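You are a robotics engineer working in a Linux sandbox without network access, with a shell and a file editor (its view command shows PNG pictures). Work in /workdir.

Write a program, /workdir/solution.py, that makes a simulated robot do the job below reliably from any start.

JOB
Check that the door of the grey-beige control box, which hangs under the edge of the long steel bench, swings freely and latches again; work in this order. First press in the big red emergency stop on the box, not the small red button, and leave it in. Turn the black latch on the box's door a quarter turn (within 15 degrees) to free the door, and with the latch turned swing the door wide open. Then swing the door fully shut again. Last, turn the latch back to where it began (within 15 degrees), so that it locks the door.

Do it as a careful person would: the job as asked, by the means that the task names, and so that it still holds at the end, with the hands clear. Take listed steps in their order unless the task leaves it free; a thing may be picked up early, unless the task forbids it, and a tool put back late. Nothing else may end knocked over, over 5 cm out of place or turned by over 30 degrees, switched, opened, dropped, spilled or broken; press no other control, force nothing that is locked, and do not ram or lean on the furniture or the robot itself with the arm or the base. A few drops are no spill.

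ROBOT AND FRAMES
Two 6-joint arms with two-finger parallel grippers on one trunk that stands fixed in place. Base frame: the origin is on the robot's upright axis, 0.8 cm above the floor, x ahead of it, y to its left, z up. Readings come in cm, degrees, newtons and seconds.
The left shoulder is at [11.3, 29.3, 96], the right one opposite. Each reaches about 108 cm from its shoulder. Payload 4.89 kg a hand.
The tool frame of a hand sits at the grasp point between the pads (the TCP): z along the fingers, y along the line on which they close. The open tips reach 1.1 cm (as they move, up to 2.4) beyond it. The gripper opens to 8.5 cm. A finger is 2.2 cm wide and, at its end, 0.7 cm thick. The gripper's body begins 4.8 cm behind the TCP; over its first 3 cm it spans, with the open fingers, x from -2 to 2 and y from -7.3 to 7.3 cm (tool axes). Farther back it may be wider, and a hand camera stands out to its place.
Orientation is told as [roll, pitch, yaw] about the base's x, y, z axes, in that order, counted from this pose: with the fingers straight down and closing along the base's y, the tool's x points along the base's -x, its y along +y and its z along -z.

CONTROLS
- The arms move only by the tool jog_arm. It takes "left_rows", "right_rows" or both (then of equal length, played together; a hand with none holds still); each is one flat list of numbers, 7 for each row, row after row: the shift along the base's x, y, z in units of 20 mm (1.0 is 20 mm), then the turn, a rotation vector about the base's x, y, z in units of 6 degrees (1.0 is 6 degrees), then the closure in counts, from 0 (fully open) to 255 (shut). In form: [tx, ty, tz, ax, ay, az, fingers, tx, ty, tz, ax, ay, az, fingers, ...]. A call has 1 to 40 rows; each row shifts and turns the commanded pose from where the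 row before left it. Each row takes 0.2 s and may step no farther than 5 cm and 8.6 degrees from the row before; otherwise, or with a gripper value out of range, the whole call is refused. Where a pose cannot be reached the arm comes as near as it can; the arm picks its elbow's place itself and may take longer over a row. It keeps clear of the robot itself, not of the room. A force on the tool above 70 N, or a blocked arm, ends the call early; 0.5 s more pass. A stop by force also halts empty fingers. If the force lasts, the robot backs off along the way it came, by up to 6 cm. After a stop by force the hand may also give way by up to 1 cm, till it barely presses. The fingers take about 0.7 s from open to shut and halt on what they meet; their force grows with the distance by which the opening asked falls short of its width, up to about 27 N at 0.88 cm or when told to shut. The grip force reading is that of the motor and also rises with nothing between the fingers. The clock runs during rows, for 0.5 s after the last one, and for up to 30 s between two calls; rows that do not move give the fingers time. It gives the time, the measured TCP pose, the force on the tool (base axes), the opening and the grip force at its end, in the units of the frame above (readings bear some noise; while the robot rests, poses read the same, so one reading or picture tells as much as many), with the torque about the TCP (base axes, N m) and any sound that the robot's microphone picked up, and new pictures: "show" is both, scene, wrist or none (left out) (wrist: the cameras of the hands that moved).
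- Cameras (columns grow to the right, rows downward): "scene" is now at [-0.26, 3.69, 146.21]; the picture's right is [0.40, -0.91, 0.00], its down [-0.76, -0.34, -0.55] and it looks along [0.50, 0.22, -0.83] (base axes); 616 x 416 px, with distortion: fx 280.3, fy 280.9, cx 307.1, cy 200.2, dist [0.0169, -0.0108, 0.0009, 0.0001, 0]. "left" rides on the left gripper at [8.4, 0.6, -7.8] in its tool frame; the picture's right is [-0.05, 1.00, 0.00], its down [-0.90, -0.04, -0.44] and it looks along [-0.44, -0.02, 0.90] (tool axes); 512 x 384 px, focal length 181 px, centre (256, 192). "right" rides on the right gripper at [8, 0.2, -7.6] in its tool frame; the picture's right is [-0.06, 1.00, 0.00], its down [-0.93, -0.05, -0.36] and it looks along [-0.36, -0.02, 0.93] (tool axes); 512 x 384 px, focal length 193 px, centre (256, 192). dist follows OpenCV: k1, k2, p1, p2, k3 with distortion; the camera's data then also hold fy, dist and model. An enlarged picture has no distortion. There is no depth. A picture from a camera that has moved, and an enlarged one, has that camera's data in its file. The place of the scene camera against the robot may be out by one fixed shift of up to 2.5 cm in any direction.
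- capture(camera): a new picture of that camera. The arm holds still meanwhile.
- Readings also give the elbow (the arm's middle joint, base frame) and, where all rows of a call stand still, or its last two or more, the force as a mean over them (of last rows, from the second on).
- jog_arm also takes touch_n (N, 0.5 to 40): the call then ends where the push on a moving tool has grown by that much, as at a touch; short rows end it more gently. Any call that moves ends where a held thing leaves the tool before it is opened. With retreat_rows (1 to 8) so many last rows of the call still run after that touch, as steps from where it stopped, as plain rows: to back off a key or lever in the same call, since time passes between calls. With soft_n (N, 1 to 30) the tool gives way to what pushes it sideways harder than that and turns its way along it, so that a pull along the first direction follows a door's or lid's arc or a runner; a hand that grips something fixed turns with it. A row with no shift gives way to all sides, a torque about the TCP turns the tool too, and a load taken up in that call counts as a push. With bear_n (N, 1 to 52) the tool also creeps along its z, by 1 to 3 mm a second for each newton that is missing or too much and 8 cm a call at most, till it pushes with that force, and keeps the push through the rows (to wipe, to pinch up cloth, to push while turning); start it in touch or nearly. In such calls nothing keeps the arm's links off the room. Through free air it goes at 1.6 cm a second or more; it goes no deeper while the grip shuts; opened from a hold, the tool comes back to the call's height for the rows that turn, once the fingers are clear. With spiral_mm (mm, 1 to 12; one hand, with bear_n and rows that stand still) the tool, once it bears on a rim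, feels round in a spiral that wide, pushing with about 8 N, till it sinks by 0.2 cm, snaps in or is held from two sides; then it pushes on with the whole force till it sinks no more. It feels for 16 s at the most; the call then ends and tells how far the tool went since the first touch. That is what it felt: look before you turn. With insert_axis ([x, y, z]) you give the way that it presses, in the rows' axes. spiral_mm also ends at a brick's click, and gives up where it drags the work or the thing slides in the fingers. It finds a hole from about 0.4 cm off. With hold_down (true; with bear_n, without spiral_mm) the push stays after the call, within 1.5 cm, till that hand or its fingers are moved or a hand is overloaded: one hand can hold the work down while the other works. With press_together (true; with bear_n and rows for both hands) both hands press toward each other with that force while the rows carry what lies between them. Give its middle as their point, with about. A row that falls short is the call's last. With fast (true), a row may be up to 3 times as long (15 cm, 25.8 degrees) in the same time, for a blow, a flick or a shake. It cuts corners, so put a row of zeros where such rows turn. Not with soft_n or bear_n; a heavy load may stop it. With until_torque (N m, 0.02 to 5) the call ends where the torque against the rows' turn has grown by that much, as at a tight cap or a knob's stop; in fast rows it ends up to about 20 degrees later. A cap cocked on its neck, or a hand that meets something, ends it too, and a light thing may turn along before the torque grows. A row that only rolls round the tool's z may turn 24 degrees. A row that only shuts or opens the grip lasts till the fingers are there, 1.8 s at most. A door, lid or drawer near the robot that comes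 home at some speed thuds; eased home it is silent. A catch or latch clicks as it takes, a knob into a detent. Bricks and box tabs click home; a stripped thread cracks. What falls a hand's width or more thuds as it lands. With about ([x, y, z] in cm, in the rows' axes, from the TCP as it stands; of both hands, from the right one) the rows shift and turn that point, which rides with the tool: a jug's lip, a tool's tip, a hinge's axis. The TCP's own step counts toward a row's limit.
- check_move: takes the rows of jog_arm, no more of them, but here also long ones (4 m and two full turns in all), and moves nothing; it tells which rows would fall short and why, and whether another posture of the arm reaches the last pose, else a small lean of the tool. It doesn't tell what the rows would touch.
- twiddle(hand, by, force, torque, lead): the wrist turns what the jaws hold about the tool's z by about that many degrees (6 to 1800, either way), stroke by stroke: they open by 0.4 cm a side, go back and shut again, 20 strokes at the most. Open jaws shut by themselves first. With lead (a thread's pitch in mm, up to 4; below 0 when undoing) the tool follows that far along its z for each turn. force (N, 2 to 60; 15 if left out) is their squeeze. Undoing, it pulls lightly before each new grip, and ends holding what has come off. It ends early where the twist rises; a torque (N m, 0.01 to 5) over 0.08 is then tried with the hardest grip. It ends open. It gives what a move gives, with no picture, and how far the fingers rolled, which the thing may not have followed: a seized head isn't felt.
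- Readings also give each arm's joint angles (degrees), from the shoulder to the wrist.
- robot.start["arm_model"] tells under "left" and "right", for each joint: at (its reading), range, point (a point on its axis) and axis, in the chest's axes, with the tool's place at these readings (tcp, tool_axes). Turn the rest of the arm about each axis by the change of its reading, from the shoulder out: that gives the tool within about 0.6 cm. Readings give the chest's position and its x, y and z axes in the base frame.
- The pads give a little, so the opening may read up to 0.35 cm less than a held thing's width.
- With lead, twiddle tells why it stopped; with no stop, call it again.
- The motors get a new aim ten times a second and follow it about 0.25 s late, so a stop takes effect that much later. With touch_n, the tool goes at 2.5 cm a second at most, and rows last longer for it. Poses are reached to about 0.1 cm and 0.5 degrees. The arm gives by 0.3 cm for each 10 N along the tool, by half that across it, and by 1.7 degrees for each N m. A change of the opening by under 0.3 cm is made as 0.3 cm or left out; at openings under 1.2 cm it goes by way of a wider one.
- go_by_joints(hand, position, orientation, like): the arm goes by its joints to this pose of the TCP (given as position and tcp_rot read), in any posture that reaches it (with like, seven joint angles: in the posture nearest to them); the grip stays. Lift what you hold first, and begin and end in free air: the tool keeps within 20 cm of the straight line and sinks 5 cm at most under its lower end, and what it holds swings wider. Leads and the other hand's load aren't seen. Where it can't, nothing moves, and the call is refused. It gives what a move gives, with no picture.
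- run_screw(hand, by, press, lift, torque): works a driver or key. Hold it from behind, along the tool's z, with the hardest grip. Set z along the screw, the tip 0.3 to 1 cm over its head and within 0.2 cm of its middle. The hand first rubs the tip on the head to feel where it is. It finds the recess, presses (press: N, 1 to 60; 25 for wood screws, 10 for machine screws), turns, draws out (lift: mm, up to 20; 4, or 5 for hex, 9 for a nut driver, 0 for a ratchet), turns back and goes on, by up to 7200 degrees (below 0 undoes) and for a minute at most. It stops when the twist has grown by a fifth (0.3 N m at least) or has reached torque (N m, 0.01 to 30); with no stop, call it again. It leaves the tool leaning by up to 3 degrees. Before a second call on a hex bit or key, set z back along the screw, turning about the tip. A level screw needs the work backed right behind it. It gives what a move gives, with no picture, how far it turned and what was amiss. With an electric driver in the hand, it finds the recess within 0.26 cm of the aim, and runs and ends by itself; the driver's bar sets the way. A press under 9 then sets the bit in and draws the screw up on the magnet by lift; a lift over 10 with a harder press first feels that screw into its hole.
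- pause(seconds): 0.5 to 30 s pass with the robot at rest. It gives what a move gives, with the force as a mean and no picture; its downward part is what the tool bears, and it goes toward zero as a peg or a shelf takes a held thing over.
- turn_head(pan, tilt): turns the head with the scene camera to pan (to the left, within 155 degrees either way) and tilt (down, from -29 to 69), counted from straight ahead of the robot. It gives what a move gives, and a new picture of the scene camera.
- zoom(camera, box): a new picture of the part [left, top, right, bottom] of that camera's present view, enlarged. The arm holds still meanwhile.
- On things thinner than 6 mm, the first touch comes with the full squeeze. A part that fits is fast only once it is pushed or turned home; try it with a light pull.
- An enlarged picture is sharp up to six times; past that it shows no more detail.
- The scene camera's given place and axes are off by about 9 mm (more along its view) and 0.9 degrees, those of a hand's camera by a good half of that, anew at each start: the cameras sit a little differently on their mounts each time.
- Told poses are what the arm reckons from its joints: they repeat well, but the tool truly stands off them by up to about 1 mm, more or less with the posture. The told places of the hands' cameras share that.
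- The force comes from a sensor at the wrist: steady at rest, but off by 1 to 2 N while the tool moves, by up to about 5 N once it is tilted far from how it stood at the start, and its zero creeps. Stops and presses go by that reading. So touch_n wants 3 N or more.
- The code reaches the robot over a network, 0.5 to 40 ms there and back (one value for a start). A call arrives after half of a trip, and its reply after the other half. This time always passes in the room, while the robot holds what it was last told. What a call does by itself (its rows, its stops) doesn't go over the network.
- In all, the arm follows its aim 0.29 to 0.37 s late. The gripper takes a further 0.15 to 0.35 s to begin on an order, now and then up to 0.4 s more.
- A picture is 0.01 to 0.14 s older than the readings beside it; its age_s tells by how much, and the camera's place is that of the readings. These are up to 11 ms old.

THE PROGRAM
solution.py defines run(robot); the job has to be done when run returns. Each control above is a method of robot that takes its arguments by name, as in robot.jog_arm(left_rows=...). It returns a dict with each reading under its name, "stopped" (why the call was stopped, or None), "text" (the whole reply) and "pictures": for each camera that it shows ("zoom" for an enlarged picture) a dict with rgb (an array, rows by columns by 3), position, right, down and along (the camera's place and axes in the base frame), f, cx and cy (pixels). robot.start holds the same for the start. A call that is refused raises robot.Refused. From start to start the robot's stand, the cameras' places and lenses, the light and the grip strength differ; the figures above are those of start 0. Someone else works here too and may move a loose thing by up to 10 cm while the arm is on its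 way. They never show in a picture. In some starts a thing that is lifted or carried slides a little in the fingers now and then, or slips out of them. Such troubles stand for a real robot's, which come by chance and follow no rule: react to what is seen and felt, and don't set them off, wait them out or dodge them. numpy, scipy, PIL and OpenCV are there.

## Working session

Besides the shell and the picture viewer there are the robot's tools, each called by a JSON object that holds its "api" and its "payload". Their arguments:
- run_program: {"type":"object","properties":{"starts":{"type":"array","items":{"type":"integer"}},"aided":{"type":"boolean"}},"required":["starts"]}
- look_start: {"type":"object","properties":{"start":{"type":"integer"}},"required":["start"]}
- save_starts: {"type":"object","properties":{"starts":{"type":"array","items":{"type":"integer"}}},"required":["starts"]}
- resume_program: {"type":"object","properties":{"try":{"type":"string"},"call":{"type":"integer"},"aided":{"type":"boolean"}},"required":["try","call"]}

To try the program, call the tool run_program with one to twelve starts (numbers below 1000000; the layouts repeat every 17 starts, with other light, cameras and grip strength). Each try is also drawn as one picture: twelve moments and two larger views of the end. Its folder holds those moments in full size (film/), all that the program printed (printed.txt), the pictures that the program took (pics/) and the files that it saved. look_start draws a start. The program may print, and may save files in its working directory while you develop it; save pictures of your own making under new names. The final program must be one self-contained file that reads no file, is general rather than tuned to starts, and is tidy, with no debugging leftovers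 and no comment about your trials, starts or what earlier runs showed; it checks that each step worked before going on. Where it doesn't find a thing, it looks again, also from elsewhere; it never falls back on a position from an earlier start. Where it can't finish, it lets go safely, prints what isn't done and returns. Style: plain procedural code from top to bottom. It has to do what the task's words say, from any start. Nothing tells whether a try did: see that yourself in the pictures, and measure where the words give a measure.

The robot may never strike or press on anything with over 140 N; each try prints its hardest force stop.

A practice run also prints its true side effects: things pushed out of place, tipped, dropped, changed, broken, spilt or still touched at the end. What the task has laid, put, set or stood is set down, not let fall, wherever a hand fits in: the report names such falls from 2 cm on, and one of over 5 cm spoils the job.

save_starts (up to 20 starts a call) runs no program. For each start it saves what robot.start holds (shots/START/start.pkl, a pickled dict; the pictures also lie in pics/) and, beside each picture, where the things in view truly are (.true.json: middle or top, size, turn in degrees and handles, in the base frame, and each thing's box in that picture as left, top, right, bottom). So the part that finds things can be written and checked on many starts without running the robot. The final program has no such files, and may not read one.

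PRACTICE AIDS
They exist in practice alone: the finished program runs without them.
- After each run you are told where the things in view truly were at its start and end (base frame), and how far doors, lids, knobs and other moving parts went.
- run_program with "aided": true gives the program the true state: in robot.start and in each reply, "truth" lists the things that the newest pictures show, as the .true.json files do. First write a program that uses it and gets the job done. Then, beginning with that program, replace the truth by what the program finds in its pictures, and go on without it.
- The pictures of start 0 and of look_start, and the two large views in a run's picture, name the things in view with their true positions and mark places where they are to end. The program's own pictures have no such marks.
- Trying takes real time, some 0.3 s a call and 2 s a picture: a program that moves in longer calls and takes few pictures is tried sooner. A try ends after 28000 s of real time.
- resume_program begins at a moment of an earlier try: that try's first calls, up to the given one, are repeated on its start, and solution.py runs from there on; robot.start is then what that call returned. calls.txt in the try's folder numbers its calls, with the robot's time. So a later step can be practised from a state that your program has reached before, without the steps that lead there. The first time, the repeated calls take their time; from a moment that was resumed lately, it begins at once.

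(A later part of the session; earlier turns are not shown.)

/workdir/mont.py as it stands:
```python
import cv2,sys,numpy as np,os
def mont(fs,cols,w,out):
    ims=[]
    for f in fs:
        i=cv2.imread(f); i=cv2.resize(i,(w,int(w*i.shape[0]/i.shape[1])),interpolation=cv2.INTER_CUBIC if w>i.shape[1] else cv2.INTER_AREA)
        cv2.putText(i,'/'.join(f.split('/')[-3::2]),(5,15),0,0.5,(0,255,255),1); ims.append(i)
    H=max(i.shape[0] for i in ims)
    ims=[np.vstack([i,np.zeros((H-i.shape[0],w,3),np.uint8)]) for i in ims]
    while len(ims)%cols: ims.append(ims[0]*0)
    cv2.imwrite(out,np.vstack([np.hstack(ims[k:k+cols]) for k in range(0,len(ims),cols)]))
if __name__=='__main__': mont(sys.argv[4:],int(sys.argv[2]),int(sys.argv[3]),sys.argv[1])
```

View /workdir/runs/009_start3/film.png

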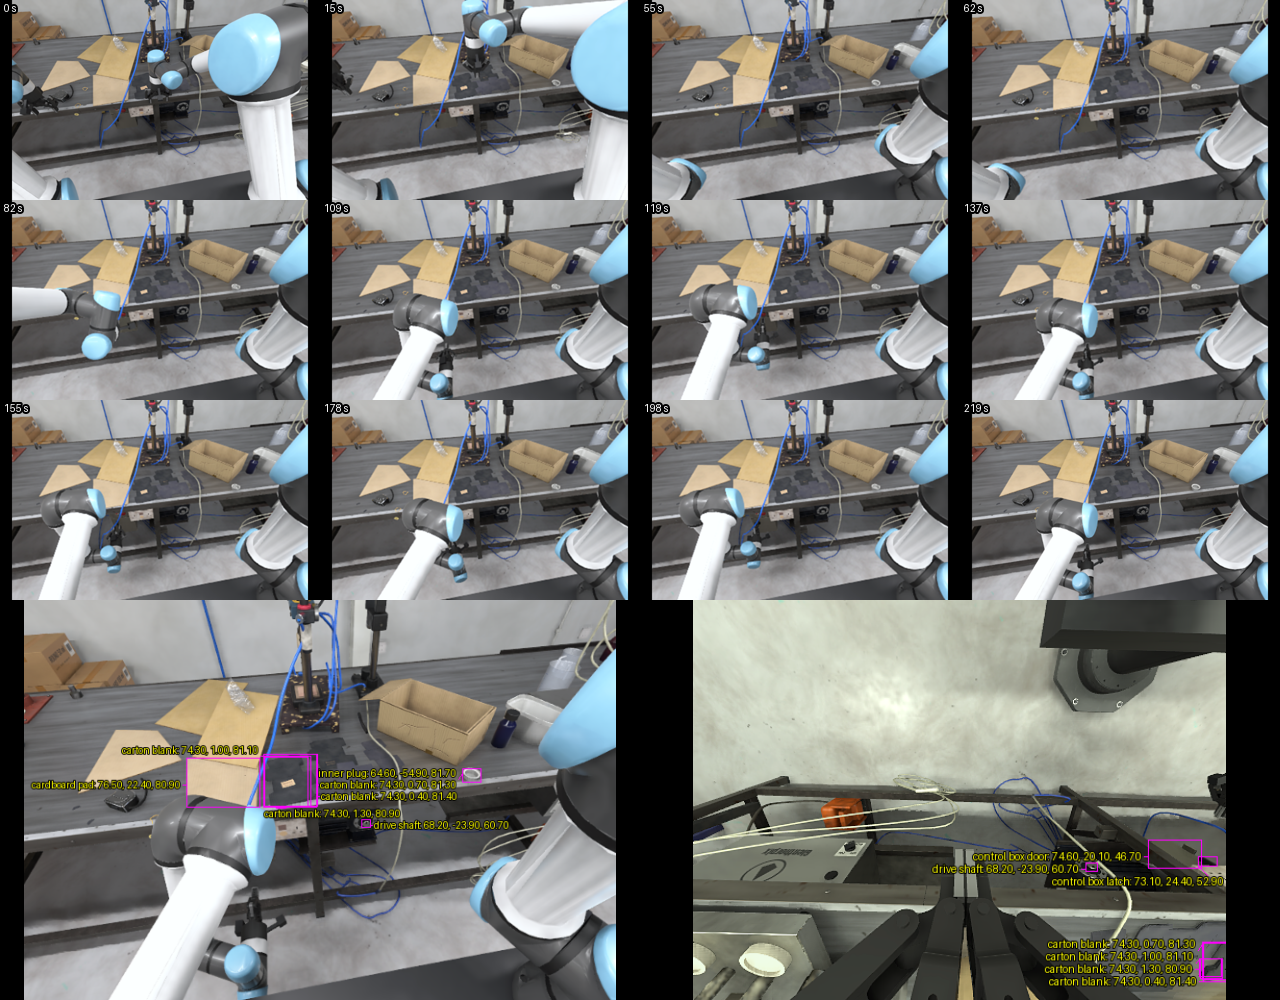

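```bash
cd /workdir && p=runs/009_start3/pics; python3 mont.py v/m1.png 3 520 $p/009_scene.png $p/010_zoom.png $p/011_zoom.png $p/016_left.png $p/017_zoom.png $p/018_zoom.png $p/026_zoom.png $p/043_zoom.png $p/077_zoom.png
```

```text
(no output)
```

View /workdir/v/m1.png

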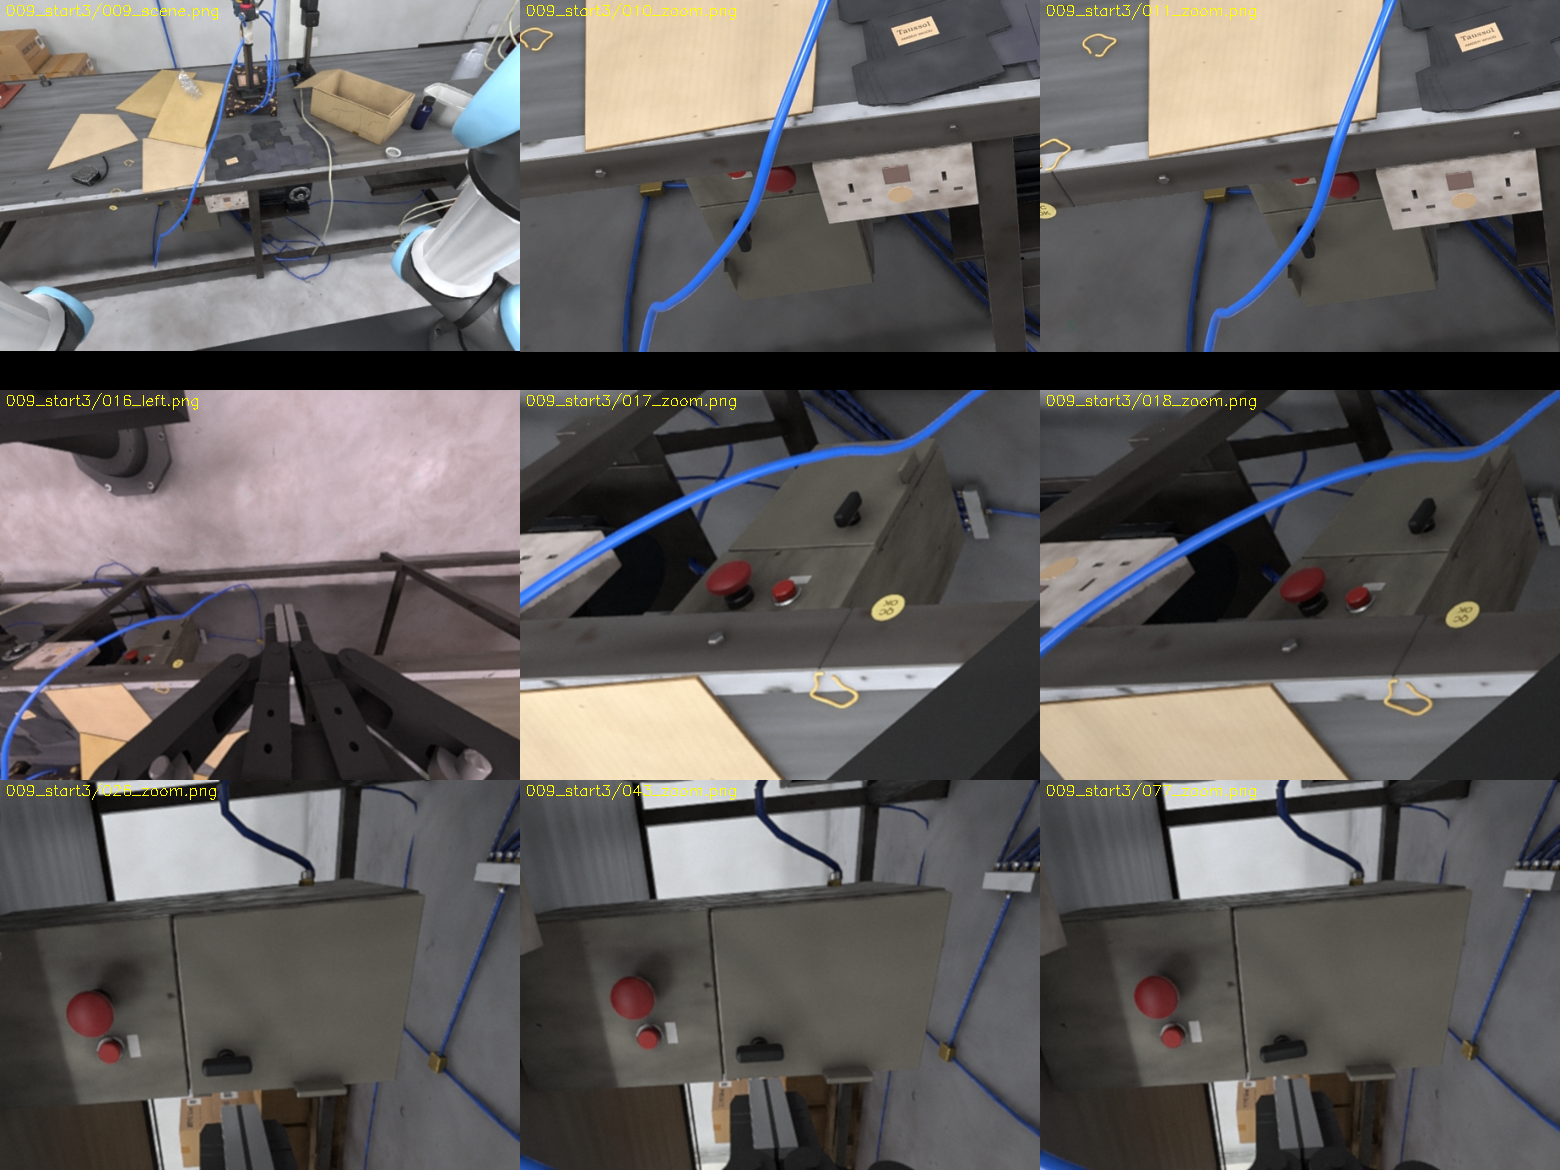

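{"api": "run_program", "payload": {"starts": [101,103,104,106,107,109,110,111,112,114,115,116]}}

```text
start 101: the program ran to its end; ended at 230 s after 59 calls; force stops 0; side effects: none; picture: runs/010_start101/film.png
truly, at the start (base frame, cm): line control box emergency stop middle [79.4, 0.8, 62.6], slid to 0.0 (shut 0.0, open 0.9); control box door middle [83.1, 2.8, 45.5], turned to 0.0 degrees (shut 0.0, open 100.0); tape measure middle [84.7, 35.3, 81.3], turned -113.0 degrees; carton blank middle [82.7, -16.8, 80.3], turned -168.0 degrees; carton blank middle [82.7, -16.5, 80.1], turned -171.0 degrees; carton blank middle [82.6, -16.2, 79.9], turned -174.0 degrees; carton blank middle [82.6, -15.9, 79.7], turned -177.0 degrees; carton blank middle [79.5, -31.9, 79.9], turned -88.0 degrees; carton blank middle [79.5, -32.8, 80.2], turned -87.0 degrees; snapped rubber band middle [72.9, 21.9, 79.7]; card scrap middle [80.4, 48.9, 79.6], turned -97.0 degrees; carton blank middle [90.8, -29.3, 79.8], turned -165.0 degrees; carton blank middle [91.0, -29.8, 80.0], turned -170.0 degrees; cardboard pad middle [85.0, 5.1, 79.8], turned 179.0 degrees; carton blank middle [87.7, -48.3, 79.7], turned -170.0 degrees; drive shaft middle [76.4, -41.1, 59.5], turned to 0.0 degrees (shut 0.0, open 360.0)
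truly, at the end (base frame, cm): line control box emergency stop middle [80.3, 0.8, 62.6], slid to 0.9 (shut 0.0, open 0.9); control box latch middle [81.7, 7.2, 51.8], turned to 6.6 degrees (shut 0.0, open 90.0); control box door middle [83.1, 2.8, 45.5], turned to 0.0 degrees (shut 0.0, open 100.0); line drive button middle [81.6, 5.2, 62.3], slid to -0.0 (shut 0.0, open 0.4); cardboard pad middle [85.0, 5.1, 79.8], turned 179.0 degrees; carton blank middle [82.6, -15.9, 79.7], turned -177.0 degrees; carton blank middle [82.6, -16.2, 79.9], turned -174.0 degrees; carton blank middle [82.7, -16.5, 80.1], turned -171.0 degrees; carton blank middle [82.7, -16.8, 80.3], turned -168.0 degrees; inner plug middle [72.5, -72.0, 80.5], turned 179.0 degrees; drive shaft middle [76.4, -41.1, 59.5], turned to 0.0 degrees (shut 0.0, open 360.0)
truly, parts that move: line control box emergency stop slides from 0 (shut) to 9 (open) mm: 0 at the start, 0 to 9 on the way, 9 at the end; control box door turns from 0 (shut) to 100 (open) degrees: 0 at the start, 0 to 91 on the way, 0 at the end; drive shaft turns from 0 (shut) to 360 (open) degrees: 0 at the start, 0 to 0 on the way, 0 at the end; control box latch turns from 0 (shut) to 90 (open) degrees: 0 at the start, 0 to 89.8 on the way, 6.6 at the end; line drive button slides from 0 (shut) to 4 (open) mm: -0 at the start, -0 to -0 on the way, -0 at the end; line control box isolator switch turns from 0 (shut) to 90 (open) degrees: 90 at the start, 90 to 90 on the way, 90 at the end
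Done: stop in by 0.9 cm, door at 0.2 degrees, latch at 7.4.

start 103: the program ran to its end; ended at 225 s after 59 calls; force stops 0; side effects: none; picture: runs/010_start103/film.png
truly, at the start (base frame, cm): line control box emergency stop middle [80.4, 9.9, 63.5], slid to 0.0 (shut 0.0, open 0.9); control box latch middle [82.7, 16.2, 52.7], turned to 0.0 degrees (shut 0.0, open 90.0); control box door middle [84.1, 11.9, 46.5], turned to 0.0 degrees (shut 0.0, open 100.0); snapped rubber band middle [74.0, 31.0, 80.7]; carton blank middle [80.3, -22.8, 80.8], turned -88.0 degrees; carton blank middle [80.3, -23.7, 81.1], turned -87.0 degrees; carton blank middle [83.6, -7.8, 81.2], turned -168.0 degrees; carton blank middle [83.6, -7.5, 81.0], turned -171.0 degrees; carton blank middle [83.6, -7.2, 80.8], turned -174.0 degrees; carton blank middle [83.6, -6.9, 80.6], turned -177.0 degrees; tape measure middle [79.5, 45.9, 82.2], turned -173.0 degrees; carton blank middle [90.4, -22.6, 80.7], turned -173.0 degrees; carton blank middle [90.6, -23.1, 80.9], turned -178.0 degrees; carton blank middle [89.0, -40.0, 80.7], turned -154.0 degrees; carton blank middle [89.5, -40.2, 80.5], turned -154.0 degrees; cardboard pad middle [86.1, 14.2, 80.7], turned 179.0 degrees
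truly, at the end (base frame, cm): line control box emergency stop middle [81.3, 9.8, 63.5], slid to 0.9 (shut 0.0, open 0.9); control box latch middle [82.7, 16.3, 52.7], turned to 6.3 degrees (shut 0.0, open 90.0); control box door middle [84.1, 11.9, 46.5], turned to 0.0 degrees (shut 0.0, open 100.0); line drive button middle [82.6, 14.3, 63.2], slid to -0.0 (shut 0.0, open 0.4); cardboard pad middle [86.1, 14.2, 80.7], turned 179.0 degrees; carton blank middle [83.6, -6.9, 80.6], turned -177.0 degrees; carton blank middle [83.6, -7.2, 80.8], turned -174.0 degrees; carton blank middle [83.6, -7.5, 81.0], turned -171.0 degrees; carton blank middle [83.6, -7.8, 81.2], turned -168.0 degrees; drive shaft middle [77.2, -32.0, 60.4], turned to 0.0 degrees (shut 0.0, open 360.0)
truly, parts that move: line control box emergency stop slides from 0 (shut) to 9 (open) mm: 0 at the start, 0 to 9 on the way, 9 at the end; control box latch turns from 0 (shut) to 90 (open) degrees: 0 at the start, 0 to 89.6 on the way, 6.3 at the end; control box door turns from 0 (shut) to 100 (open) degrees: 0 at the start, 0 to 90.6 on the way, 0 at the end; line drive button slides from 0 (shut) to 4 (open) mm: -0 at the start, -0 to -0 on the way, -0 at the end; line control box isolator switch turns from 0 (shut) to 90 (open) degrees: 90 at the start, 90 to 90 on the way, 90 at the end; drive shaft turns from 0 (shut) to 360 (open) degrees: 0 at the start, 0 to 0 on the way, 0 at the end
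Done: stop in by 1.1 cm, door at 0.2 degrees, latch at 6.6.

start 104: the program ran to its end; ended at 222 s after 53 calls; force stops 0; side effects: none; picture: runs/010_start104/film.png
truly, at the start (base frame, cm): line control box emergency stop middle [88.4, 17.6, 62.8], slid to 0.0 (shut 0.0, open 0.9); control box latch middle [90.5, 24.1, 52.1], turned to 0.0 degrees (shut 0.0, open 90.0); control box door middle [92.0, 19.8, 45.8], turned to 0.0 degrees (shut 0.0, open 100.0); carton blank middle [89.6, -15.0, 80.1], turned -86.0 degrees; carton blank middle [89.6, -15.9, 80.4], turned -85.0 degrees; tape measure middle [93.6, 54.5, 81.6], turned -148.0 degrees; line drive button middle [90.4, 22.1, 62.5], slid to -0.0 (shut 0.0, open 0.4); cardboard pad middle [93.9, 22.2, 80.0], turned -179.0 degrees; carton blank middle [92.3, 0.1, 80.5], turned -166.0 degrees; carton blank middle [92.2, 0.4, 80.4], turned -169.0 degrees; carton blank middle [92.2, 0.7, 80.2], turned -172.0 degrees; carton blank middle [92.2, 1.0, 80.0], turned -175.0 degrees; drive shaft middle [86.8, -24.4, 59.8], turned to 0.0 degrees (shut 0.0, open 360.0); carton blank middle [94.2, -35.6, 80.0], turned -171.0 degrees
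truly, at the end (base frame, cm): line control box emergency stop middle [89.3, 17.6, 62.8], slid to 0.9 (shut 0.0, open 0.9); control box latch middle [90.5, 24.1, 52.0], turned to 6.7 degrees (shut 0.0, open 90.0); control box door middle [92.0, 19.8, 45.8], turned to 0.0 degrees (shut 0.0, open 100.0); line drive button middle [90.4, 22.1, 62.5], slid to -0.0 (shut 0.0, open 0.4); cardboard pad middle [93.9, 22.2, 80.0], turned -179.0 degrees; carton blank middle [92.2, 1.0, 80.0], turned -175.0 degrees; carton blank middle [92.2, 0.7, 80.2], turned -172.0 degrees; carton blank middle [92.2, 0.4, 80.4], turned -169.0 degrees; carton blank middle [92.3, 0.1, 80.5], turned -166.0 degrees; drive shaft middle [86.8, -24.4, 59.8], turned to 0.0 degrees (shut 0.0, open 360.0)
truly, parts that move: line control box emergency stop slides from 0 (shut) to 9 (open) mm: 0 at the start, 0 to 9 on the way, 9 at the end; control box latch turns from 0 (shut) to 90 (open) degrees: 0 at the start, 0 to 89.9 on the way, 6.7 at the end; control box door turns from 0 (shut) to 100 (open) degrees: 0 at the start, 0 to 91.6 on the way, 0 at the end; line drive button slides from 0 (shut) to 4 (open) mm: -0 at the start, -0 to -0 on the way, -0 at the end; drive shaft turns from 0 (shut) to 360 (open) degrees: 0 at the start, 0 to 0 on the way, 0 at the end; line control box isolator switch turns from 0 (shut) to 90 (open) degrees: 90 at the start, 90 to 90 on the way, 90 at the end
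Done: stop in by 0.8 cm, door at 0.8 degrees, latch at 6.7.

start 106: the program ran to its end; ended at 211 s after 51 calls; force stops 0; side effects: none; picture: runs/010_start106/film.png
truly, at the start (base frame, cm): line control box emergency stop middle [84.8, 23.4, 62.2], slid to 0.0 (shut 0.0, open 0.9); control box latch middle [87.2, 29.7, 51.4], turned to 0.0 degrees (shut 0.0, open 90.0); control box door middle [88.5, 25.3, 45.1], turned to 0.0 degrees (shut 0.0, open 100.0); carton blank middle [84.4, -10.2, 79.8], turned -88.0 degrees; drive shaft middle [81.1, -18.5, 59.1], turned to 0.0 degrees (shut 0.0, open 360.0); carton blank middle [87.8, 5.7, 79.9], turned -169.0 degrees; carton blank middle [87.8, 6.0, 79.7], turned -172.0 degrees; carton blank middle [87.8, 6.3, 79.5], turned -175.0 degrees; carton blank middle [87.8, 6.6, 79.3], turned -178.0 degrees; carton blank middle [87.2, -28.1, 79.4], turned -153.0 degrees; carton blank middle [96.3, -8.9, 79.3], turned -173.0 degrees; carton blank middle [96.4, -9.4, 79.5], turned -178.0 degrees; tape measure middle [87.7, 60.0, 80.9], turned -149.0 degrees
truly, at the end (base frame, cm): line control box emergency stop middle [85.7, 23.3, 62.2], slid to 0.9 (shut 0.0, open 0.9); control box latch middle [87.2, 29.7, 51.4], turned to 6.4 degrees (shut 0.0, open 90.0); control box door middle [88.5, 25.3, 45.1], turned to 0.0 degrees (shut 0.0, open 100.0); line drive button middle [87.1, 27.8, 61.9], slid to -0.0 (shut 0.0, open 0.4); cardboard pad middle [90.5, 27.6, 79.4], turned 178.0 degrees; carton blank middle [87.8, 6.6, 79.3], turned -178.0 degrees; carton blank middle [87.8, 6.3, 79.5], turned -175.0 degrees; carton blank middle [87.8, 6.0, 79.7], turned -172.0 degrees; carton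 blank middle [87.8, 5.7, 79.9], turned -169.0 degrees; drive shaft middle [81.1, -18.5, 59.1], turned to 0.0 degrees (shut 0.0, open 360.0)
truly, parts that move: line control box emergency stop slides from 0 (shut) to 9 (open) mm: 0 at the start, 0 to 9 on the way, 9 at the end; control box latch turns from 0 (shut) to 90 (open) degrees: 0 at the start, 0 to 89.5 on the way, 6.4 at the end; control box door turns from 0 (shut) to 100 (open) degrees: 0 at the start, 0 to 91.2 on the way, 0 at the end; drive shaft turns from 0 (shut) to 360 (open) degrees: 0 at the start, 0 to 0 on the way, 0 at the end; line drive button slides from 0 (shut) to 4 (open) mm: -0 at the start, -0 to -0 on the way, -0 at the end; line control box isolator switch turns from 0 (shut) to 90 (open) degrees: 90 at the start, 90 to 90 on the way, 90 at the end
Done: stop in by 1.1 cm, door at -0.8 degrees, latch at 6.4.

start 107: the program ran to its end; ended at 222 s after 52 calls; force stops 0; side effects: none; picture: runs/010_start107/film.png
truly, at the start (base frame, cm): line control box emergency stop middle [78.7, 12.6, 63.4], slid to 0.0 (shut 0.0, open 0.9); control box latch middle [81.6, 18.7, 52.7], turned to 0.0 degrees (shut 0.0, open 90.0); control box door middle [82.6, 14.3, 46.4], turned to 0.0 degrees (shut 0.0, open 100.0); tape measure middle [81.0, 41.1, 82.2], turned -170.0 degrees; carton blank middle [75.6, -20.8, 81.0], turned -93.0 degrees; carton blank middle [80.3, -5.3, 81.2], turned -174.0 degrees; carton blank middle [80.3, -5.0, 81.0], turned -177.0 degrees; carton blank middle [80.3, -4.7, 80.8], turned -180.0 degrees; carton blank middle [80.3, -4.4, 80.6], turned 177.0 degrees; drive shaft middle [71.7, -28.8, 60.4], turned to 0.0 degrees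 (shut 0.0, open 360.0); carton blank middle [90.0, -17.8, 80.7], turned -170.0 degrees; carton blank middle [90.3, -18.3, 80.9], turned -175.0 degrees; carton blank middle [81.1, -37.9, 80.6], turned -161.0 degrees; line drive button middle [81.3, 16.8, 63.2], slid to -0.0 (shut 0.0, open 0.4); cardboard pad middle [84.7, 16.4, 80.6], turned 173.0 degrees; cardboard pad middle [107.3, 41.8, 80.6], turned 173.0 degrees
truly, at the end (base frame, cm): line control box emergency stop middle [79.6, 12.5, 63.4], slid to 0.9 (shut 0.0, open 0.9); control box latch middle [81.6, 18.7, 52.7], turned to 6.4 degrees (shut 0.0, open 90.0); control box door middle [82.6, 14.3, 46.4], turned to 0.0 degrees (shut 0.0, open 100.0); line drive button middle [81.3, 16.8, 63.2], slid to -0.0 (shut 0.0, open 0.4); cardboard pad middle [84.7, 16.4, 80.6], turned 173.0 degrees; carton blank middle [80.3, -4.4, 80.6], turned 177.0 degrees; carton blank middle [80.3, -4.7, 80.8], turned -180.0 degrees; carton blank middle [80.3, -5.0, 81.0], turned -177.0 degrees; carton blank middle [80.3, -5.3, 81.2], turned -174.0 degrees; inner plug middle [68.0, -58.0, 81.3], turned 173.0 degrees; drive shaft middle [71.7, -28.8, 60.4], turned to 0.0 degrees (shut 0.0, open 360.0)
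truly, parts that move: line control box emergency stop slides from 0 (shut) to 9 (open) mm: 0 at the start, 0 to 9 on the way, 9 at the end; control box latch turns from 0 (shut) to 90 (open) degrees: 0 at the start, 0 to 90 on the way, 6.4 at the end; control box door turns from 0 (shut) to 100 (open) degrees: 0 at the start, 0 to 91.4 on the way, 0 at the end; drive shaft turns from 0 (shut) to 360 (open) degrees: 0 at the start, 0 to 0 on the way, 0 at the end; line drive button slides from 0 (shut) to 4 (open) mm: -0 at the start, -0 to -0 on the way, -0 at the end
Done: stop in by 0.9 cm, door at 0.3 degrees, latch at 7.1.

start 109: the program ran to its end; ended at 226 s after 52 calls; force stops 0; side effects: none; picture: runs/010_start109/film.png
truly, at the start (base frame, cm): line control box emergency stop middle [72.8, 0.9, 62.4], slid to 0.0 (shut 0.0, open 0.9); control box latch middle [75.3, 7.2, 51.7], turned to 0.0 degrees (shut 0.0, open 90.0); control box door middle [76.6, 2.8, 45.4], turned to 0.0 degrees (shut 0.0, open 100.0); carton blank middle [71.8, -32.6, 80.0], turned -89.0 degrees; carton blank middle [75.5, -16.8, 80.1], turned -170.0 degrees; carton blank middle [75.5, -16.5, 80.0], turned -173.0 degrees; carton blank middle [75.5, -16.2, 79.8], turned -176.0 degrees; carton blank middle [75.5, -15.9, 79.6], turned -179.0 degrees; tape measure middle [76.1, 39.3, 81.2], turned -155.0 degrees; drive shaft middle [68.4, -40.9, 59.4], turned to 0.0 degrees (shut 0.0, open 360.0); cardboard pad middle [78.6, 5.1, 79.6], turned 177.0 degrees; carton blank middle [85.2, -30.1, 79.6], turned -173.0 degrees; line drive button middle [75.2, 5.3, 62.1], slid to -0.0 (shut 0.0, open 0.4); carton blank middle [85.4, -30.6, 79.8],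 turned -177.0 degrees; carton blank middle [76.2, -49.2, 79.6], turned -163.0 degrees
truly, at the end (base frame, cm): line control box emergency stop middle [73.7, 0.9, 62.4], slid to 0.9 (shut 0.0, open 0.9); control box latch middle [75.3, 7.2, 51.6], turned to 6.3 degrees (shut 0.0, open 90.0); control box door middle [76.6, 2.8, 45.4], turned to 0.0 degrees (shut 0.0, open 100.0); line drive button middle [75.2, 5.3, 62.1], slid to -0.0 (shut 0.0, open 0.4); inner plug middle [64.6, -74.7, 80.3], turned 125.0 degrees; cardboard pad middle [78.6, 5.1, 79.6], turned 177.0 degrees; carton blank middle [75.5, -15.9, 79.6], turned -179.0 degrees; carton blank middle [75.5, -16.2, 79.8], turned -176.0 degrees; carton blank middle [75.5, -16.5, 80.0], turned -173.0 degrees; carton blank middle [75.5, -16.8, 80.1], turned -170.0 degrees; drive shaft middle [68.4, -40.9, 59.4], turned to 0.0 degrees (shut 0.0, open 360.0)
truly, parts that move: line control box emergency stop slides from 0 (shut) to 9 (open) mm: 0 at the start, 0 to 9 on the way, 9 at the end; control box latch turns from 0 (shut) to 90 (open) degrees: 0 at the start, 0 to 90 on the way, 6.3 at the end; control box door turns from 0 (shut) to 100 (open) degrees: 0 at the start, 0 to 91.7 on the way, 0 at the end; drive shaft turns from 0 (shut) to 360 (open) degrees: 0 at the start, 0 to 0 on the way, 0 at the end; line drive button slides from 0 (shut) to 4 (open) mm: -0 at the start, -0 to -0 on the way, -0 at the end; line control box isolator switch turns from 0 (shut) to 90 (open) degrees: 90 at the start, 90 to 90 on the way, 90 at the end
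Done: stop in by 1.0 cm, door at -0.1 degrees, latch at 7.0.

start 110: the program ran to its end; ended at 214 s after 51 calls; force stops 0; side effects: none; picture: runs/010_start110/film.png
truly, at the start (base frame, cm): line control box emergency stop middle [79.4, 18.5, 63.3], slid to 0.0 (shut 0.0, open 0.9); control box latch middle [81.9, 24.8, 52.6], turned to 0.0 degrees (shut 0.0, open 90.0); control box door middle [83.2, 20.4, 46.3], turned to 0.0 degrees (shut 0.0, open 100.0); carton blank middle [80.7, -14.1, 80.7], turned -57.0 degrees; carton blank middle [81.1, -14.9, 80.9], turned -57.0 degrees; carton blank middle [82.1, 0.8, 81.0], turned -170.0 degrees; carton blank middle [82.1, 1.1, 80.9], turned -173.0 degrees; carton blank middle [82.1, 1.4, 80.7], turned -176.0 degrees; carton blank middle [82.1, 1.7, 80.5], turned -179.0 degrees; card scrap middle [76.2, 61.0, 80.4], turned -16.0 degrees; snapped rubber band middle [73.6, 39.8, 80.5]; carton blank middle [92.0, -11.7, 80.5], turned -171.0 degrees; carton blank middle [92.2, -12.2, 80.7], turned -176.0 degrees; card scrap middle [80.8, 59.9, 80.4], turned -81.0 degrees; drive shaft middle [75.0, -23.3, 60.3], turned to 0.0 degrees (shut 0.0, open 360.0); tape measure middle [86.5, 51.3, 82.1], turned -132.0 degrees
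truly, at the end (base frame, cm): line control box emergency stop middle [80.3, 18.4, 63.3], slid to 0.9 (shut 0.0, open 0.9); control box latch middle [81.9, 24.8, 52.6], turned to 6.3 degrees (shut 0.0, open 90.0); control box door middle [83.2, 20.4, 46.3], turned to 0.0 degrees (shut 0.0, open 100.0); line drive button middle [81.8, 22.9, 63.0], slid to -0.0 (shut 0.0, open 0.4); cardboard pad middle [85.2, 22.6, 80.5], turned 177.0 degrees; carton blank middle [82.1, 1.7, 80.5], turned -179.0 degrees; carton blank middle [82.1, 1.4, 80.7], turned -176.0 degrees; carton blank middle [82.1, 1.1, 80.9], turned -173.0 degrees; carton blank middle [82.1, 0.8, 81.0], turned -170.0 degrees; drive shaft middle [75.0, -23.3, 60.3], turned to 0.0 degrees (shut 0.0, open 360.0)
truly, parts that move: line control box emergency stop slides from 0 (shut) to 9 (open) mm: 0 at the start, 0 to 9 on the way, 9 at the end; control box latch turns from 0 (shut) to 90 (open) degrees: 0 at the start, 0 to 89.9 on the way, 6.3 at the end; control box door turns from 0 (shut) to 100 (open) degrees: 0 at the start, 0 to 91.3 on the way, 0 at the end; drive shaft turns from 0 (shut) to 360 (open) degrees: 0 at the start, 0 to 0 on the way, 0 at the end; line drive button slides from 0 (shut) to 4 (open) mm: -0 at the start, -0 to -0 on the way, -0 at the end
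Done: stop in by 0.9 cm, door at 0.6 degrees, latch at 6.5.

start 111: the program ran to its end; ended at 221 s after 59 calls; force stops 0; side effects: none; picture: runs/010_start111/film.png
truly, at the start (base frame, cm): line control box emergency stop middle [71.1, 26.9, 64.0], slid to 0.0 (shut 0.0, open 0.9); control box latch middle [72.5, 33.6, 53.2], turned to 0.0 degrees (shut 0.0, open 90.0); control box door middle [74.5, 29.4, 47.0], turned to 0.0 degrees (shut 0.0, open 100.0); carton blank middle [76.8, 9.9, 81.7], turned -160.0 degrees; carton blank middle [76.7, 10.2, 81.5], turned -163.0 degrees; carton blank middle [76.7, 10.5, 81.3], turned -166.0 degrees; carton blank middle [76.6, 10.8, 81.1], turned -169.0 degrees; carton blank middle [76.7, -6.9, 81.6], turned -72.0 degrees; tape measure middle [68.0, 65.3, 82.8], turned 153.0 degrees; drive shaft middle [73.9, -15.0, 61.0], turned to 0.0 degrees (shut 0.0, open 360.0); cardboard pad middle [76.1, 32.0, 81.2], turned -173.0 degrees; carton blank middle [92.6, -0.3, 81.3], turned -136.0 degrees; line drive button middle [72.7, 31.6, 63.7], slid to -0.0 (shut 0.0, open 0.4); carton blank middle [84.8, -21.0, 81.2], turned -161.0 degrees; cardboard pad middle [92.1, 62.0, 81.1], turned -173.0 degrees
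truly, at the end (base frame, cm): line control box emergency stop middle [72.0, 27.0, 64.0], slid to 0.9 (shut 0.0, open 0.9); control box latch middle [72.5, 33.6, 53.2], turned to 6.6 degrees (shut 0.0, open 90.0); control box door middle [74.5, 29.4, 47.0], turned to 0.0 degrees (shut 0.0, open 100.0); line drive button middle [72.7, 31.6, 63.7], slid to -0.0 (shut 0.0, open 0.4); cardboard pad middle [76.1, 32.0, 81.2], turned -173.0 degrees; carton blank middle [76.6, 10.8, 81.1], turned -169.0 degrees; carton blank middle [76.7, 10.5, 81.3], turned -166.0 degrees; carton blank middle [76.7, 10.2, 81.5], turned -163.0 degrees; carton blank middle [76.8, 9.9, 81.7], turned -160.0 degrees; drive shaft middle [73.9, -15.0, 61.0], turned to 0.0 degrees (shut 0.0, open 360.0)
truly, parts that move: line control box emergency stop slides from 0 (shut) to 9 (open) mm: 0 at the start, 0 to 9 on the way, 9 at the end; control box latch turns from 0 (shut) to 90 (open) degrees: 0 at the start, 0 to 90 on the way, 6.6 at the end; control box door turns from 0 (shut) to 100 (open) degrees: 0 at the start, 0 to 91.2 on the way, 0 at the end; drive shaft turns from 0 (shut) to 360 (open) degrees: 0 at the start, 0 to 0 on the way, 0 at the end; line drive button slides from 0 (shut) to 4 (open) mm: -0 at the start, -0 to -0 on the way, -0 at the end
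Done: stop in by 1.0 cm, door at 0.0 degrees, latch at 7.3.

start 112: the program ran to its end; ended at 218 s after 52 calls; force stops 0; side effects: none; picture: runs/010_start112/film.png
truly, at the start (base frame, cm): line control box emergency stop middle [75.7, -8.4, 63.9], slid to 0.0 (shut 0.0, open 0.9); control box latch middle [78.1, -2.0, 53.1], turned to 0.0 degrees (shut 0.0, open 90.0); control box door middle [79.4, -6.4, 46.9], turned to 0.0 degrees (shut 0.0, open 100.0); snapped rubber band middle [69.4, 12.8, 81.1]; carton blank middle [75.4, -41.0, 81.2], turned -88.0 degrees; carton blank middle [75.4, -41.9, 81.5], turned -88.0 degrees; carton blank middle [78.8, -26.0, 81.6], turned -169.0 degrees; carton blank middle [78.8, -25.7, 81.4], turned -172.0 degrees; carton blank middle [78.8, -25.4, 81.2], turned -175.0 degrees; carton blank middle [78.7, -25.1, 81.0], turned -178.0 degrees; tape measure middle [80.8, 20.0, 82.6], turned -176.0 degrees; carton blank middle [88.1, -40.7, 81.0], turned -146.0 degrees; snapped rubber band middle [83.0, 10.9, 81.0]; carton blank middle [88.5, -41.0, 81.2], turned -150.0 degrees; carton blank middle [83.2, -57.8, 81.1], turned -155.0 degrees; carton blank middle [83.7, -58.0, 80.9], turned -156.0 degrees
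truly, at the end (base frame, cm): line control box emergency stop middle [76.6, -8.4, 63.9], slid to 0.9 (shut 0.0, open 0.9); control box latch middle [78.1, -2.0, 53.1], turned to 6.4 degrees (shut 0.0, open 90.0); control box door middle [79.4, -6.4, 46.9], turned to 0.0 degrees (shut 0.0, open 100.0); line drive button middle [78.0, -3.9, 63.6], slid to -0.0 (shut 0.0, open 0.4); snapped rubber band middle [69.4, 12.8, 81.1]; cardboard pad middle [81.4, -4.1, 81.1], turned 178.0 degrees; carton blank middle [78.7, -25.1, 81.0], turned -178.0 degrees; carton blank middle [78.8, -25.4, 81.2], turned -175.0 degrees; carton blank middle [78.8, -25.7, 81.4], turned -172.0 degrees; carton blank middle [78.8, -26.0, 81.6], turned -169.0 degrees; snapped rubber band middle [83.0, 10.9, 81.0]; drive shaft middle [72.2, -50.2, 60.8], turned to 0.0 degrees (shut 0.0, open 360.0)
truly, parts that move: line control box emergency stop slides from 0 (shut) to 9 (open) mm: 0 at the start, 0 to 9 on the way, 9 at the end; control box latch turns from 0 (shut) to 90 (open) degrees: 0 at the start, 0 to 90 on the way, 6.4 at the end; control box door turns from 0 (shut) to 100 (open) degrees: 0 at the start, 0 to 90.4 on the way, 0 at the end; line drive button slides from 0 (shut) to 4 (open) mm: -0 at the start, -0 to -0 on the way, -0 at the end; line control box isolator switch turns from 0 (shut) to 90 (open) degrees: 90 at the start, 90 to 90 on the way, 90 at the end; drive shaft turns from 0 (shut) to 360 (open) degrees: 0 at the start, 0 to 0 on the way, 0 at the end
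Done: stop in by 1.1 cm, door at -0.6 degrees, latch at 7.2.

start 114: the program ran to its end; ended at 229 s after 58 calls; force stops 0; side effects: none; picture: runs/010_start114/film.png
truly, at the start (base frame, cm): line control box emergency stop middle [80.5, 1.6, 62.2], slid to 0.0 (shut 0.0, open 0.9); control box door middle [84.3, 3.3, 45.2], turned to 0.0 degrees (shut 0.0, open 100.0); carton blank middle [82.1, -16.2, 79.9], turned -173.0 degrees; carton blank middle [82.1, -15.9, 79.7], turned -176.0 degrees; carton blank middle [82.1, -15.6, 79.5], turned -179.0 degrees; carton blank middle [82.1, -15.3, 79.4], turned 178.0 degrees; carton blank middle [78.8, -32.9, 79.6], turned -64.0 degrees; carton blank middle [79.1, -33.7, 79.8], turned -63.0 degrees; carton blank middle [92.0, -30.8, 79.4], turned -160.0 degrees; carton blank middle [92.3, -31.3, 79.6], turned -165.0 degrees; cardboard pad middle [86.5, 5.5, 79.4], turned 174.0 degrees; tape measure middle [88.8, 35.3, 81.0], turned -141.0 degrees; drive shaft middle [73.6, -39.8, 59.2], turned to 0.0 degrees (shut 0.0, open 360.0); carton blank middle [84.1, -49.8, 79.4], turned -158.0 degrees; carton blank middle [84.6, -50.0, 79.3], turned -159.0 degrees; cardboard pad middle [111.9, -2.9, 83.3], turned 174.0 degrees
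truly, at the end (base frame, cm): line control box emergency stop middle [81.4, 1.5, 62.2], slid to 0.9 (shut 0.0, open 0.9); control box latch middle [83.3, 7.8, 51.4], turned to 6.7 degrees (shut 0.0, open 90.0); control box door middle [84.3, 3.3, 45.2], turned to 0.0 degrees (shut 0.0, open 100.0); line drive button middle [83.1, 5.9, 61.9], slid to -0.0 (shut 0.0, open 0.4); cardboard pad middle [86.5, 5.5, 79.4], turned 174.0 degrees; inner plug middle [66.4, -71.9, 80.2], turned 165.0 degrees; carton blank middle [82.1, -15.3, 79.4], turned 178.0 degrees; carton blank middle [82.1, -15.6, 79.5], turned -179.0 degrees; carton blank middle [82.1, -15.9, 79.7], turned -176.0 degrees; carton blank middle [82.1, -16.2, 79.9], turned -173.0 degrees; drive shaft middle [73.6, -39.8, 59.2], turned to 0.0 degrees (shut 0.0, open 360.0)
truly, parts that move: line control box emergency stop slides from 0 (shut) to 9 (open) mm: 0 at the start, 0 to 9 on the way, 9 at the end; control box door turns from 0 (shut) to 100 (open) degrees: 0 at the start, 0 to 91.4 on the way, 0 at the end; drive shaft turns from 0 (shut) to 360 (open) degrees: 0 at the start, 0 to 0 on the way, 0 at the end; control box latch turns from 0 (shut) to 90 (open) degrees: 0 at the start, 0 to 90 on the way, 6.7 at the end; line drive button slides from 0 (shut) to 4 (open) mm: -0 at the start, -0 to -0 on the way, -0 at the end; line control box isolator switch turns from 0 (shut) to 90 (open) degrees: 90 at the start, 90 to 90 on the way, 90 at the end
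Done: stop in by 1.1 cm, door at -0.5 degrees, latch at 7.2.

start 115: the program ran to its end; ended at 237 s after 59 calls; force stops 0; side effects: none; picture: runs/010_start115/film.png
truly, at the start (base frame, cm): line control box emergency stop middle [79.6, 4.5, 63.0], slid to 0.0 (shut 0.0, open 0.9); control box latch middle [82.4, 10.7, 52.3], turned to 0.0 degrees (shut 0.0, open 90.0); control box door middle [83.4, 6.2, 46.0], turned to 0.0 degrees (shut 0.0, open 100.0); carton blank middle [81.4, -13.3, 80.7], turned -173.0 degrees; carton blank middle [81.4, -13.0, 80.6], turned -176.0 degrees; carton blank middle [81.4, -12.7, 80.4], turned -179.0 degrees; carton blank middle [81.4, -12.4, 80.2], turned 178.0 degrees; carton blank middle [77.0, -28.0, 80.4], turned -92.0 degrees; carton blank middle [76.9, -28.9, 80.6], turned -92.0 degrees; tape measure middle [81.2, 39.7, 81.8], turned 147.0 degrees; carton blank middle [88.7, -30.0, 80.2], turned -169.0 degrees; carton blank middle [88.9, -30.5, 80.4], turned -173.0 degrees; cardboard pad middle [85.5, 8.4, 80.2], turned 174.0 degrees; line drive button middle [82.1, 8.8, 62.8], slid to -0.0 (shut 0.0, open 0.4); carton blank middle [82.5, -45.2, 80.2], turned -173.0 degrees; drive shaft middle [73.2, -37.0, 60.0], turned to 0.0 degrees (shut 0.0, open 360.0)
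truly, at the end (base frame, cm): line control box emergency stop middle [80.5, 4.4, 63.0], slid to 0.9 (shut 0.0, open 0.9); control box latch middle [82.4, 10.7, 52.3], turned to 6.9 degrees (shut 0.0, open 90.0); control box door middle [83.4, 6.2, 46.0], turned to 0.0 degrees (shut 0.0, open 100.0); line drive button middle [82.1, 8.8, 62.8], slid to -0.0 (shut 0.0, open 0.4); cardboard pad middle [85.5, 8.4, 80.2], turned 174.0 degrees; carton blank middle [81.4, -12.4, 80.2], turned 178.0 degrees; carton blank middle [81.4, -12.7, 80.4], turned -179.0 degrees; carton blank middle [81.4, -13.0, 80.6], turned -176.0 degrees; carton blank middle [81.4, -13.3, 80.7], turned -173.0 degrees; drive shaft middle [73.2, -37.0, 60.0], turned to 0.0 degrees (shut 0.0, open 360.0)
truly, parts that move: line control box emergency stop slides from 0 (shut) to 9 (open) mm: 0 at the start, 0 to 9 on the way, 9 at the end; control box latch turns from 0 (shut) to 90 (open) degrees: 0 at the start, 0 to 90 on the way, 6.9 at the end; control box door turns from 0 (shut) to 100 (open) degrees: 0 at the start, 0 to 90.7 on the way, 0 at the end; line drive button slides from 0 (shut) to 4 (open) mm: -0 at the start, -0 to -0 on the way, -0 at the end; drive shaft turns from 0 (shut) to 360 (open) degrees: 0 at the start, 0 to 0 on the way, 0 at the end; collar press air knob turns from 0 (shut) to 120 (open) degrees: 0 at the start, 0 to 0 on the way, 0 at the end; line control box isolator switch turns from 0 (shut) to 90 (open) degrees: 90 at the start, 90 to 90 on the way, 90 at the end
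Done: stop in by 1.0 cm, door at 0.3 degrees, latch at 7.5.

start 116: the program ran to its end; ended at 223 s after 52 calls; force stops 0; side effects: none; picture: runs/010_start116/film.png
truly, at the start (base frame, cm): line control box emergency stop middle [71.2, -4.8, 62.2], slid to 0.0 (shut 0.0, open 0.9); control box latch middle [73.0, 1.7, 51.4], turned to 0.0 degrees (shut 0.0, open 90.0); control box door middle [74.7, -2.5, 45.2], turned to 0.0 degrees (shut 0.0, open 100.0); carton blank middle [73.7, -38.3, 79.8], turned -83.0 degrees; carton blank middle [75.7, -22.1, 79.9], turned -164.0 degrees; carton blank middle [75.7, -21.9, 79.7], turned -167.0 degrees; carton blank middle [75.6, -21.6, 79.5], turned -170.0 degrees; carton blank middle [75.6, -21.3, 79.3], turned -173.0 degrees; tape measure middle [69.0, 33.2, 80.9], turned 146.0 degrees; drive shaft middle [71.2, -46.8, 59.1], turned to 0.0 degrees (shut 0.0, open 360.0); cardboard pad middle [76.4, -0.1, 79.4], turned -177.0 degrees; carton blank middle [89.0, -35.0, 79.3], turned -134.0 degrees; carton blank middle [89.4, -35.2, 79.5], turned -139.0 degrees; carton blank middle [81.7, -53.5, 79.4], turned -164.0 degrees; cardboard pad middle [94.3, 28.8, 79.3], turned -177.0 degrees
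truly, at the end (base frame, cm): line control box emergency stop middle [72.1, -4.8, 62.2], slid to 0.9 (shut 0.0, open 0.9); control box latch middle [73.0, 1.7, 51.4], turned to 6.5 degrees (shut 0.0, open 90.0); control box door middle [74.7, -2.5, 45.2], turned to 0.0 degrees (shut 0.0, open 100.0); line drive button middle [73.0, -0.2, 61.9], slid to -0.0 (shut 0.0, open 0.4); cardboard pad middle [76.4, -0.1, 79.4], turned -177.0 degrees; carton blank middle [75.6, -21.3, 79.3], turned -173.0 degrees; carton blank middle [75.6, -21.6, 79.5], turned -170.0 degrees; carton blank middle [75.7, -21.9, 79.7], turned -167.0 degrees; carton blank middle [75.7, -22.1, 79.9], turned -164.0 degrees
truly, parts that move: line control box emergency stop slides from 0 (shut) to 9 (open) mm: 0 at the start, 0 to 9 on the way, 9 at the end; control box latch turns from 0 (shut) to 90 (open) degrees: 0 at the start, 0 to 90 on the way, 6.5 at the end; control box door turns from 0 (shut) to 100 (open) degrees: 0 at the start, 0 to 91.1 on the way, 0 at the end; drive shaft turns from 0 (shut) to 360 (open) degrees: 0 at the start, 0 to 0 on the way, 0 at the end; line drive button slides from 0 (shut) to 4 (open) mm: -0 at the start, -0 to -0 on the way, -0 at the end; line control box isolator switch turns from 0 (shut) to 90 (open) degrees: 90 at the start, 90 to 90 on the way, 90 at the end
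Done: stop in by 0.8 cm, door at 0.1 degrees, latch at 6.9.
```

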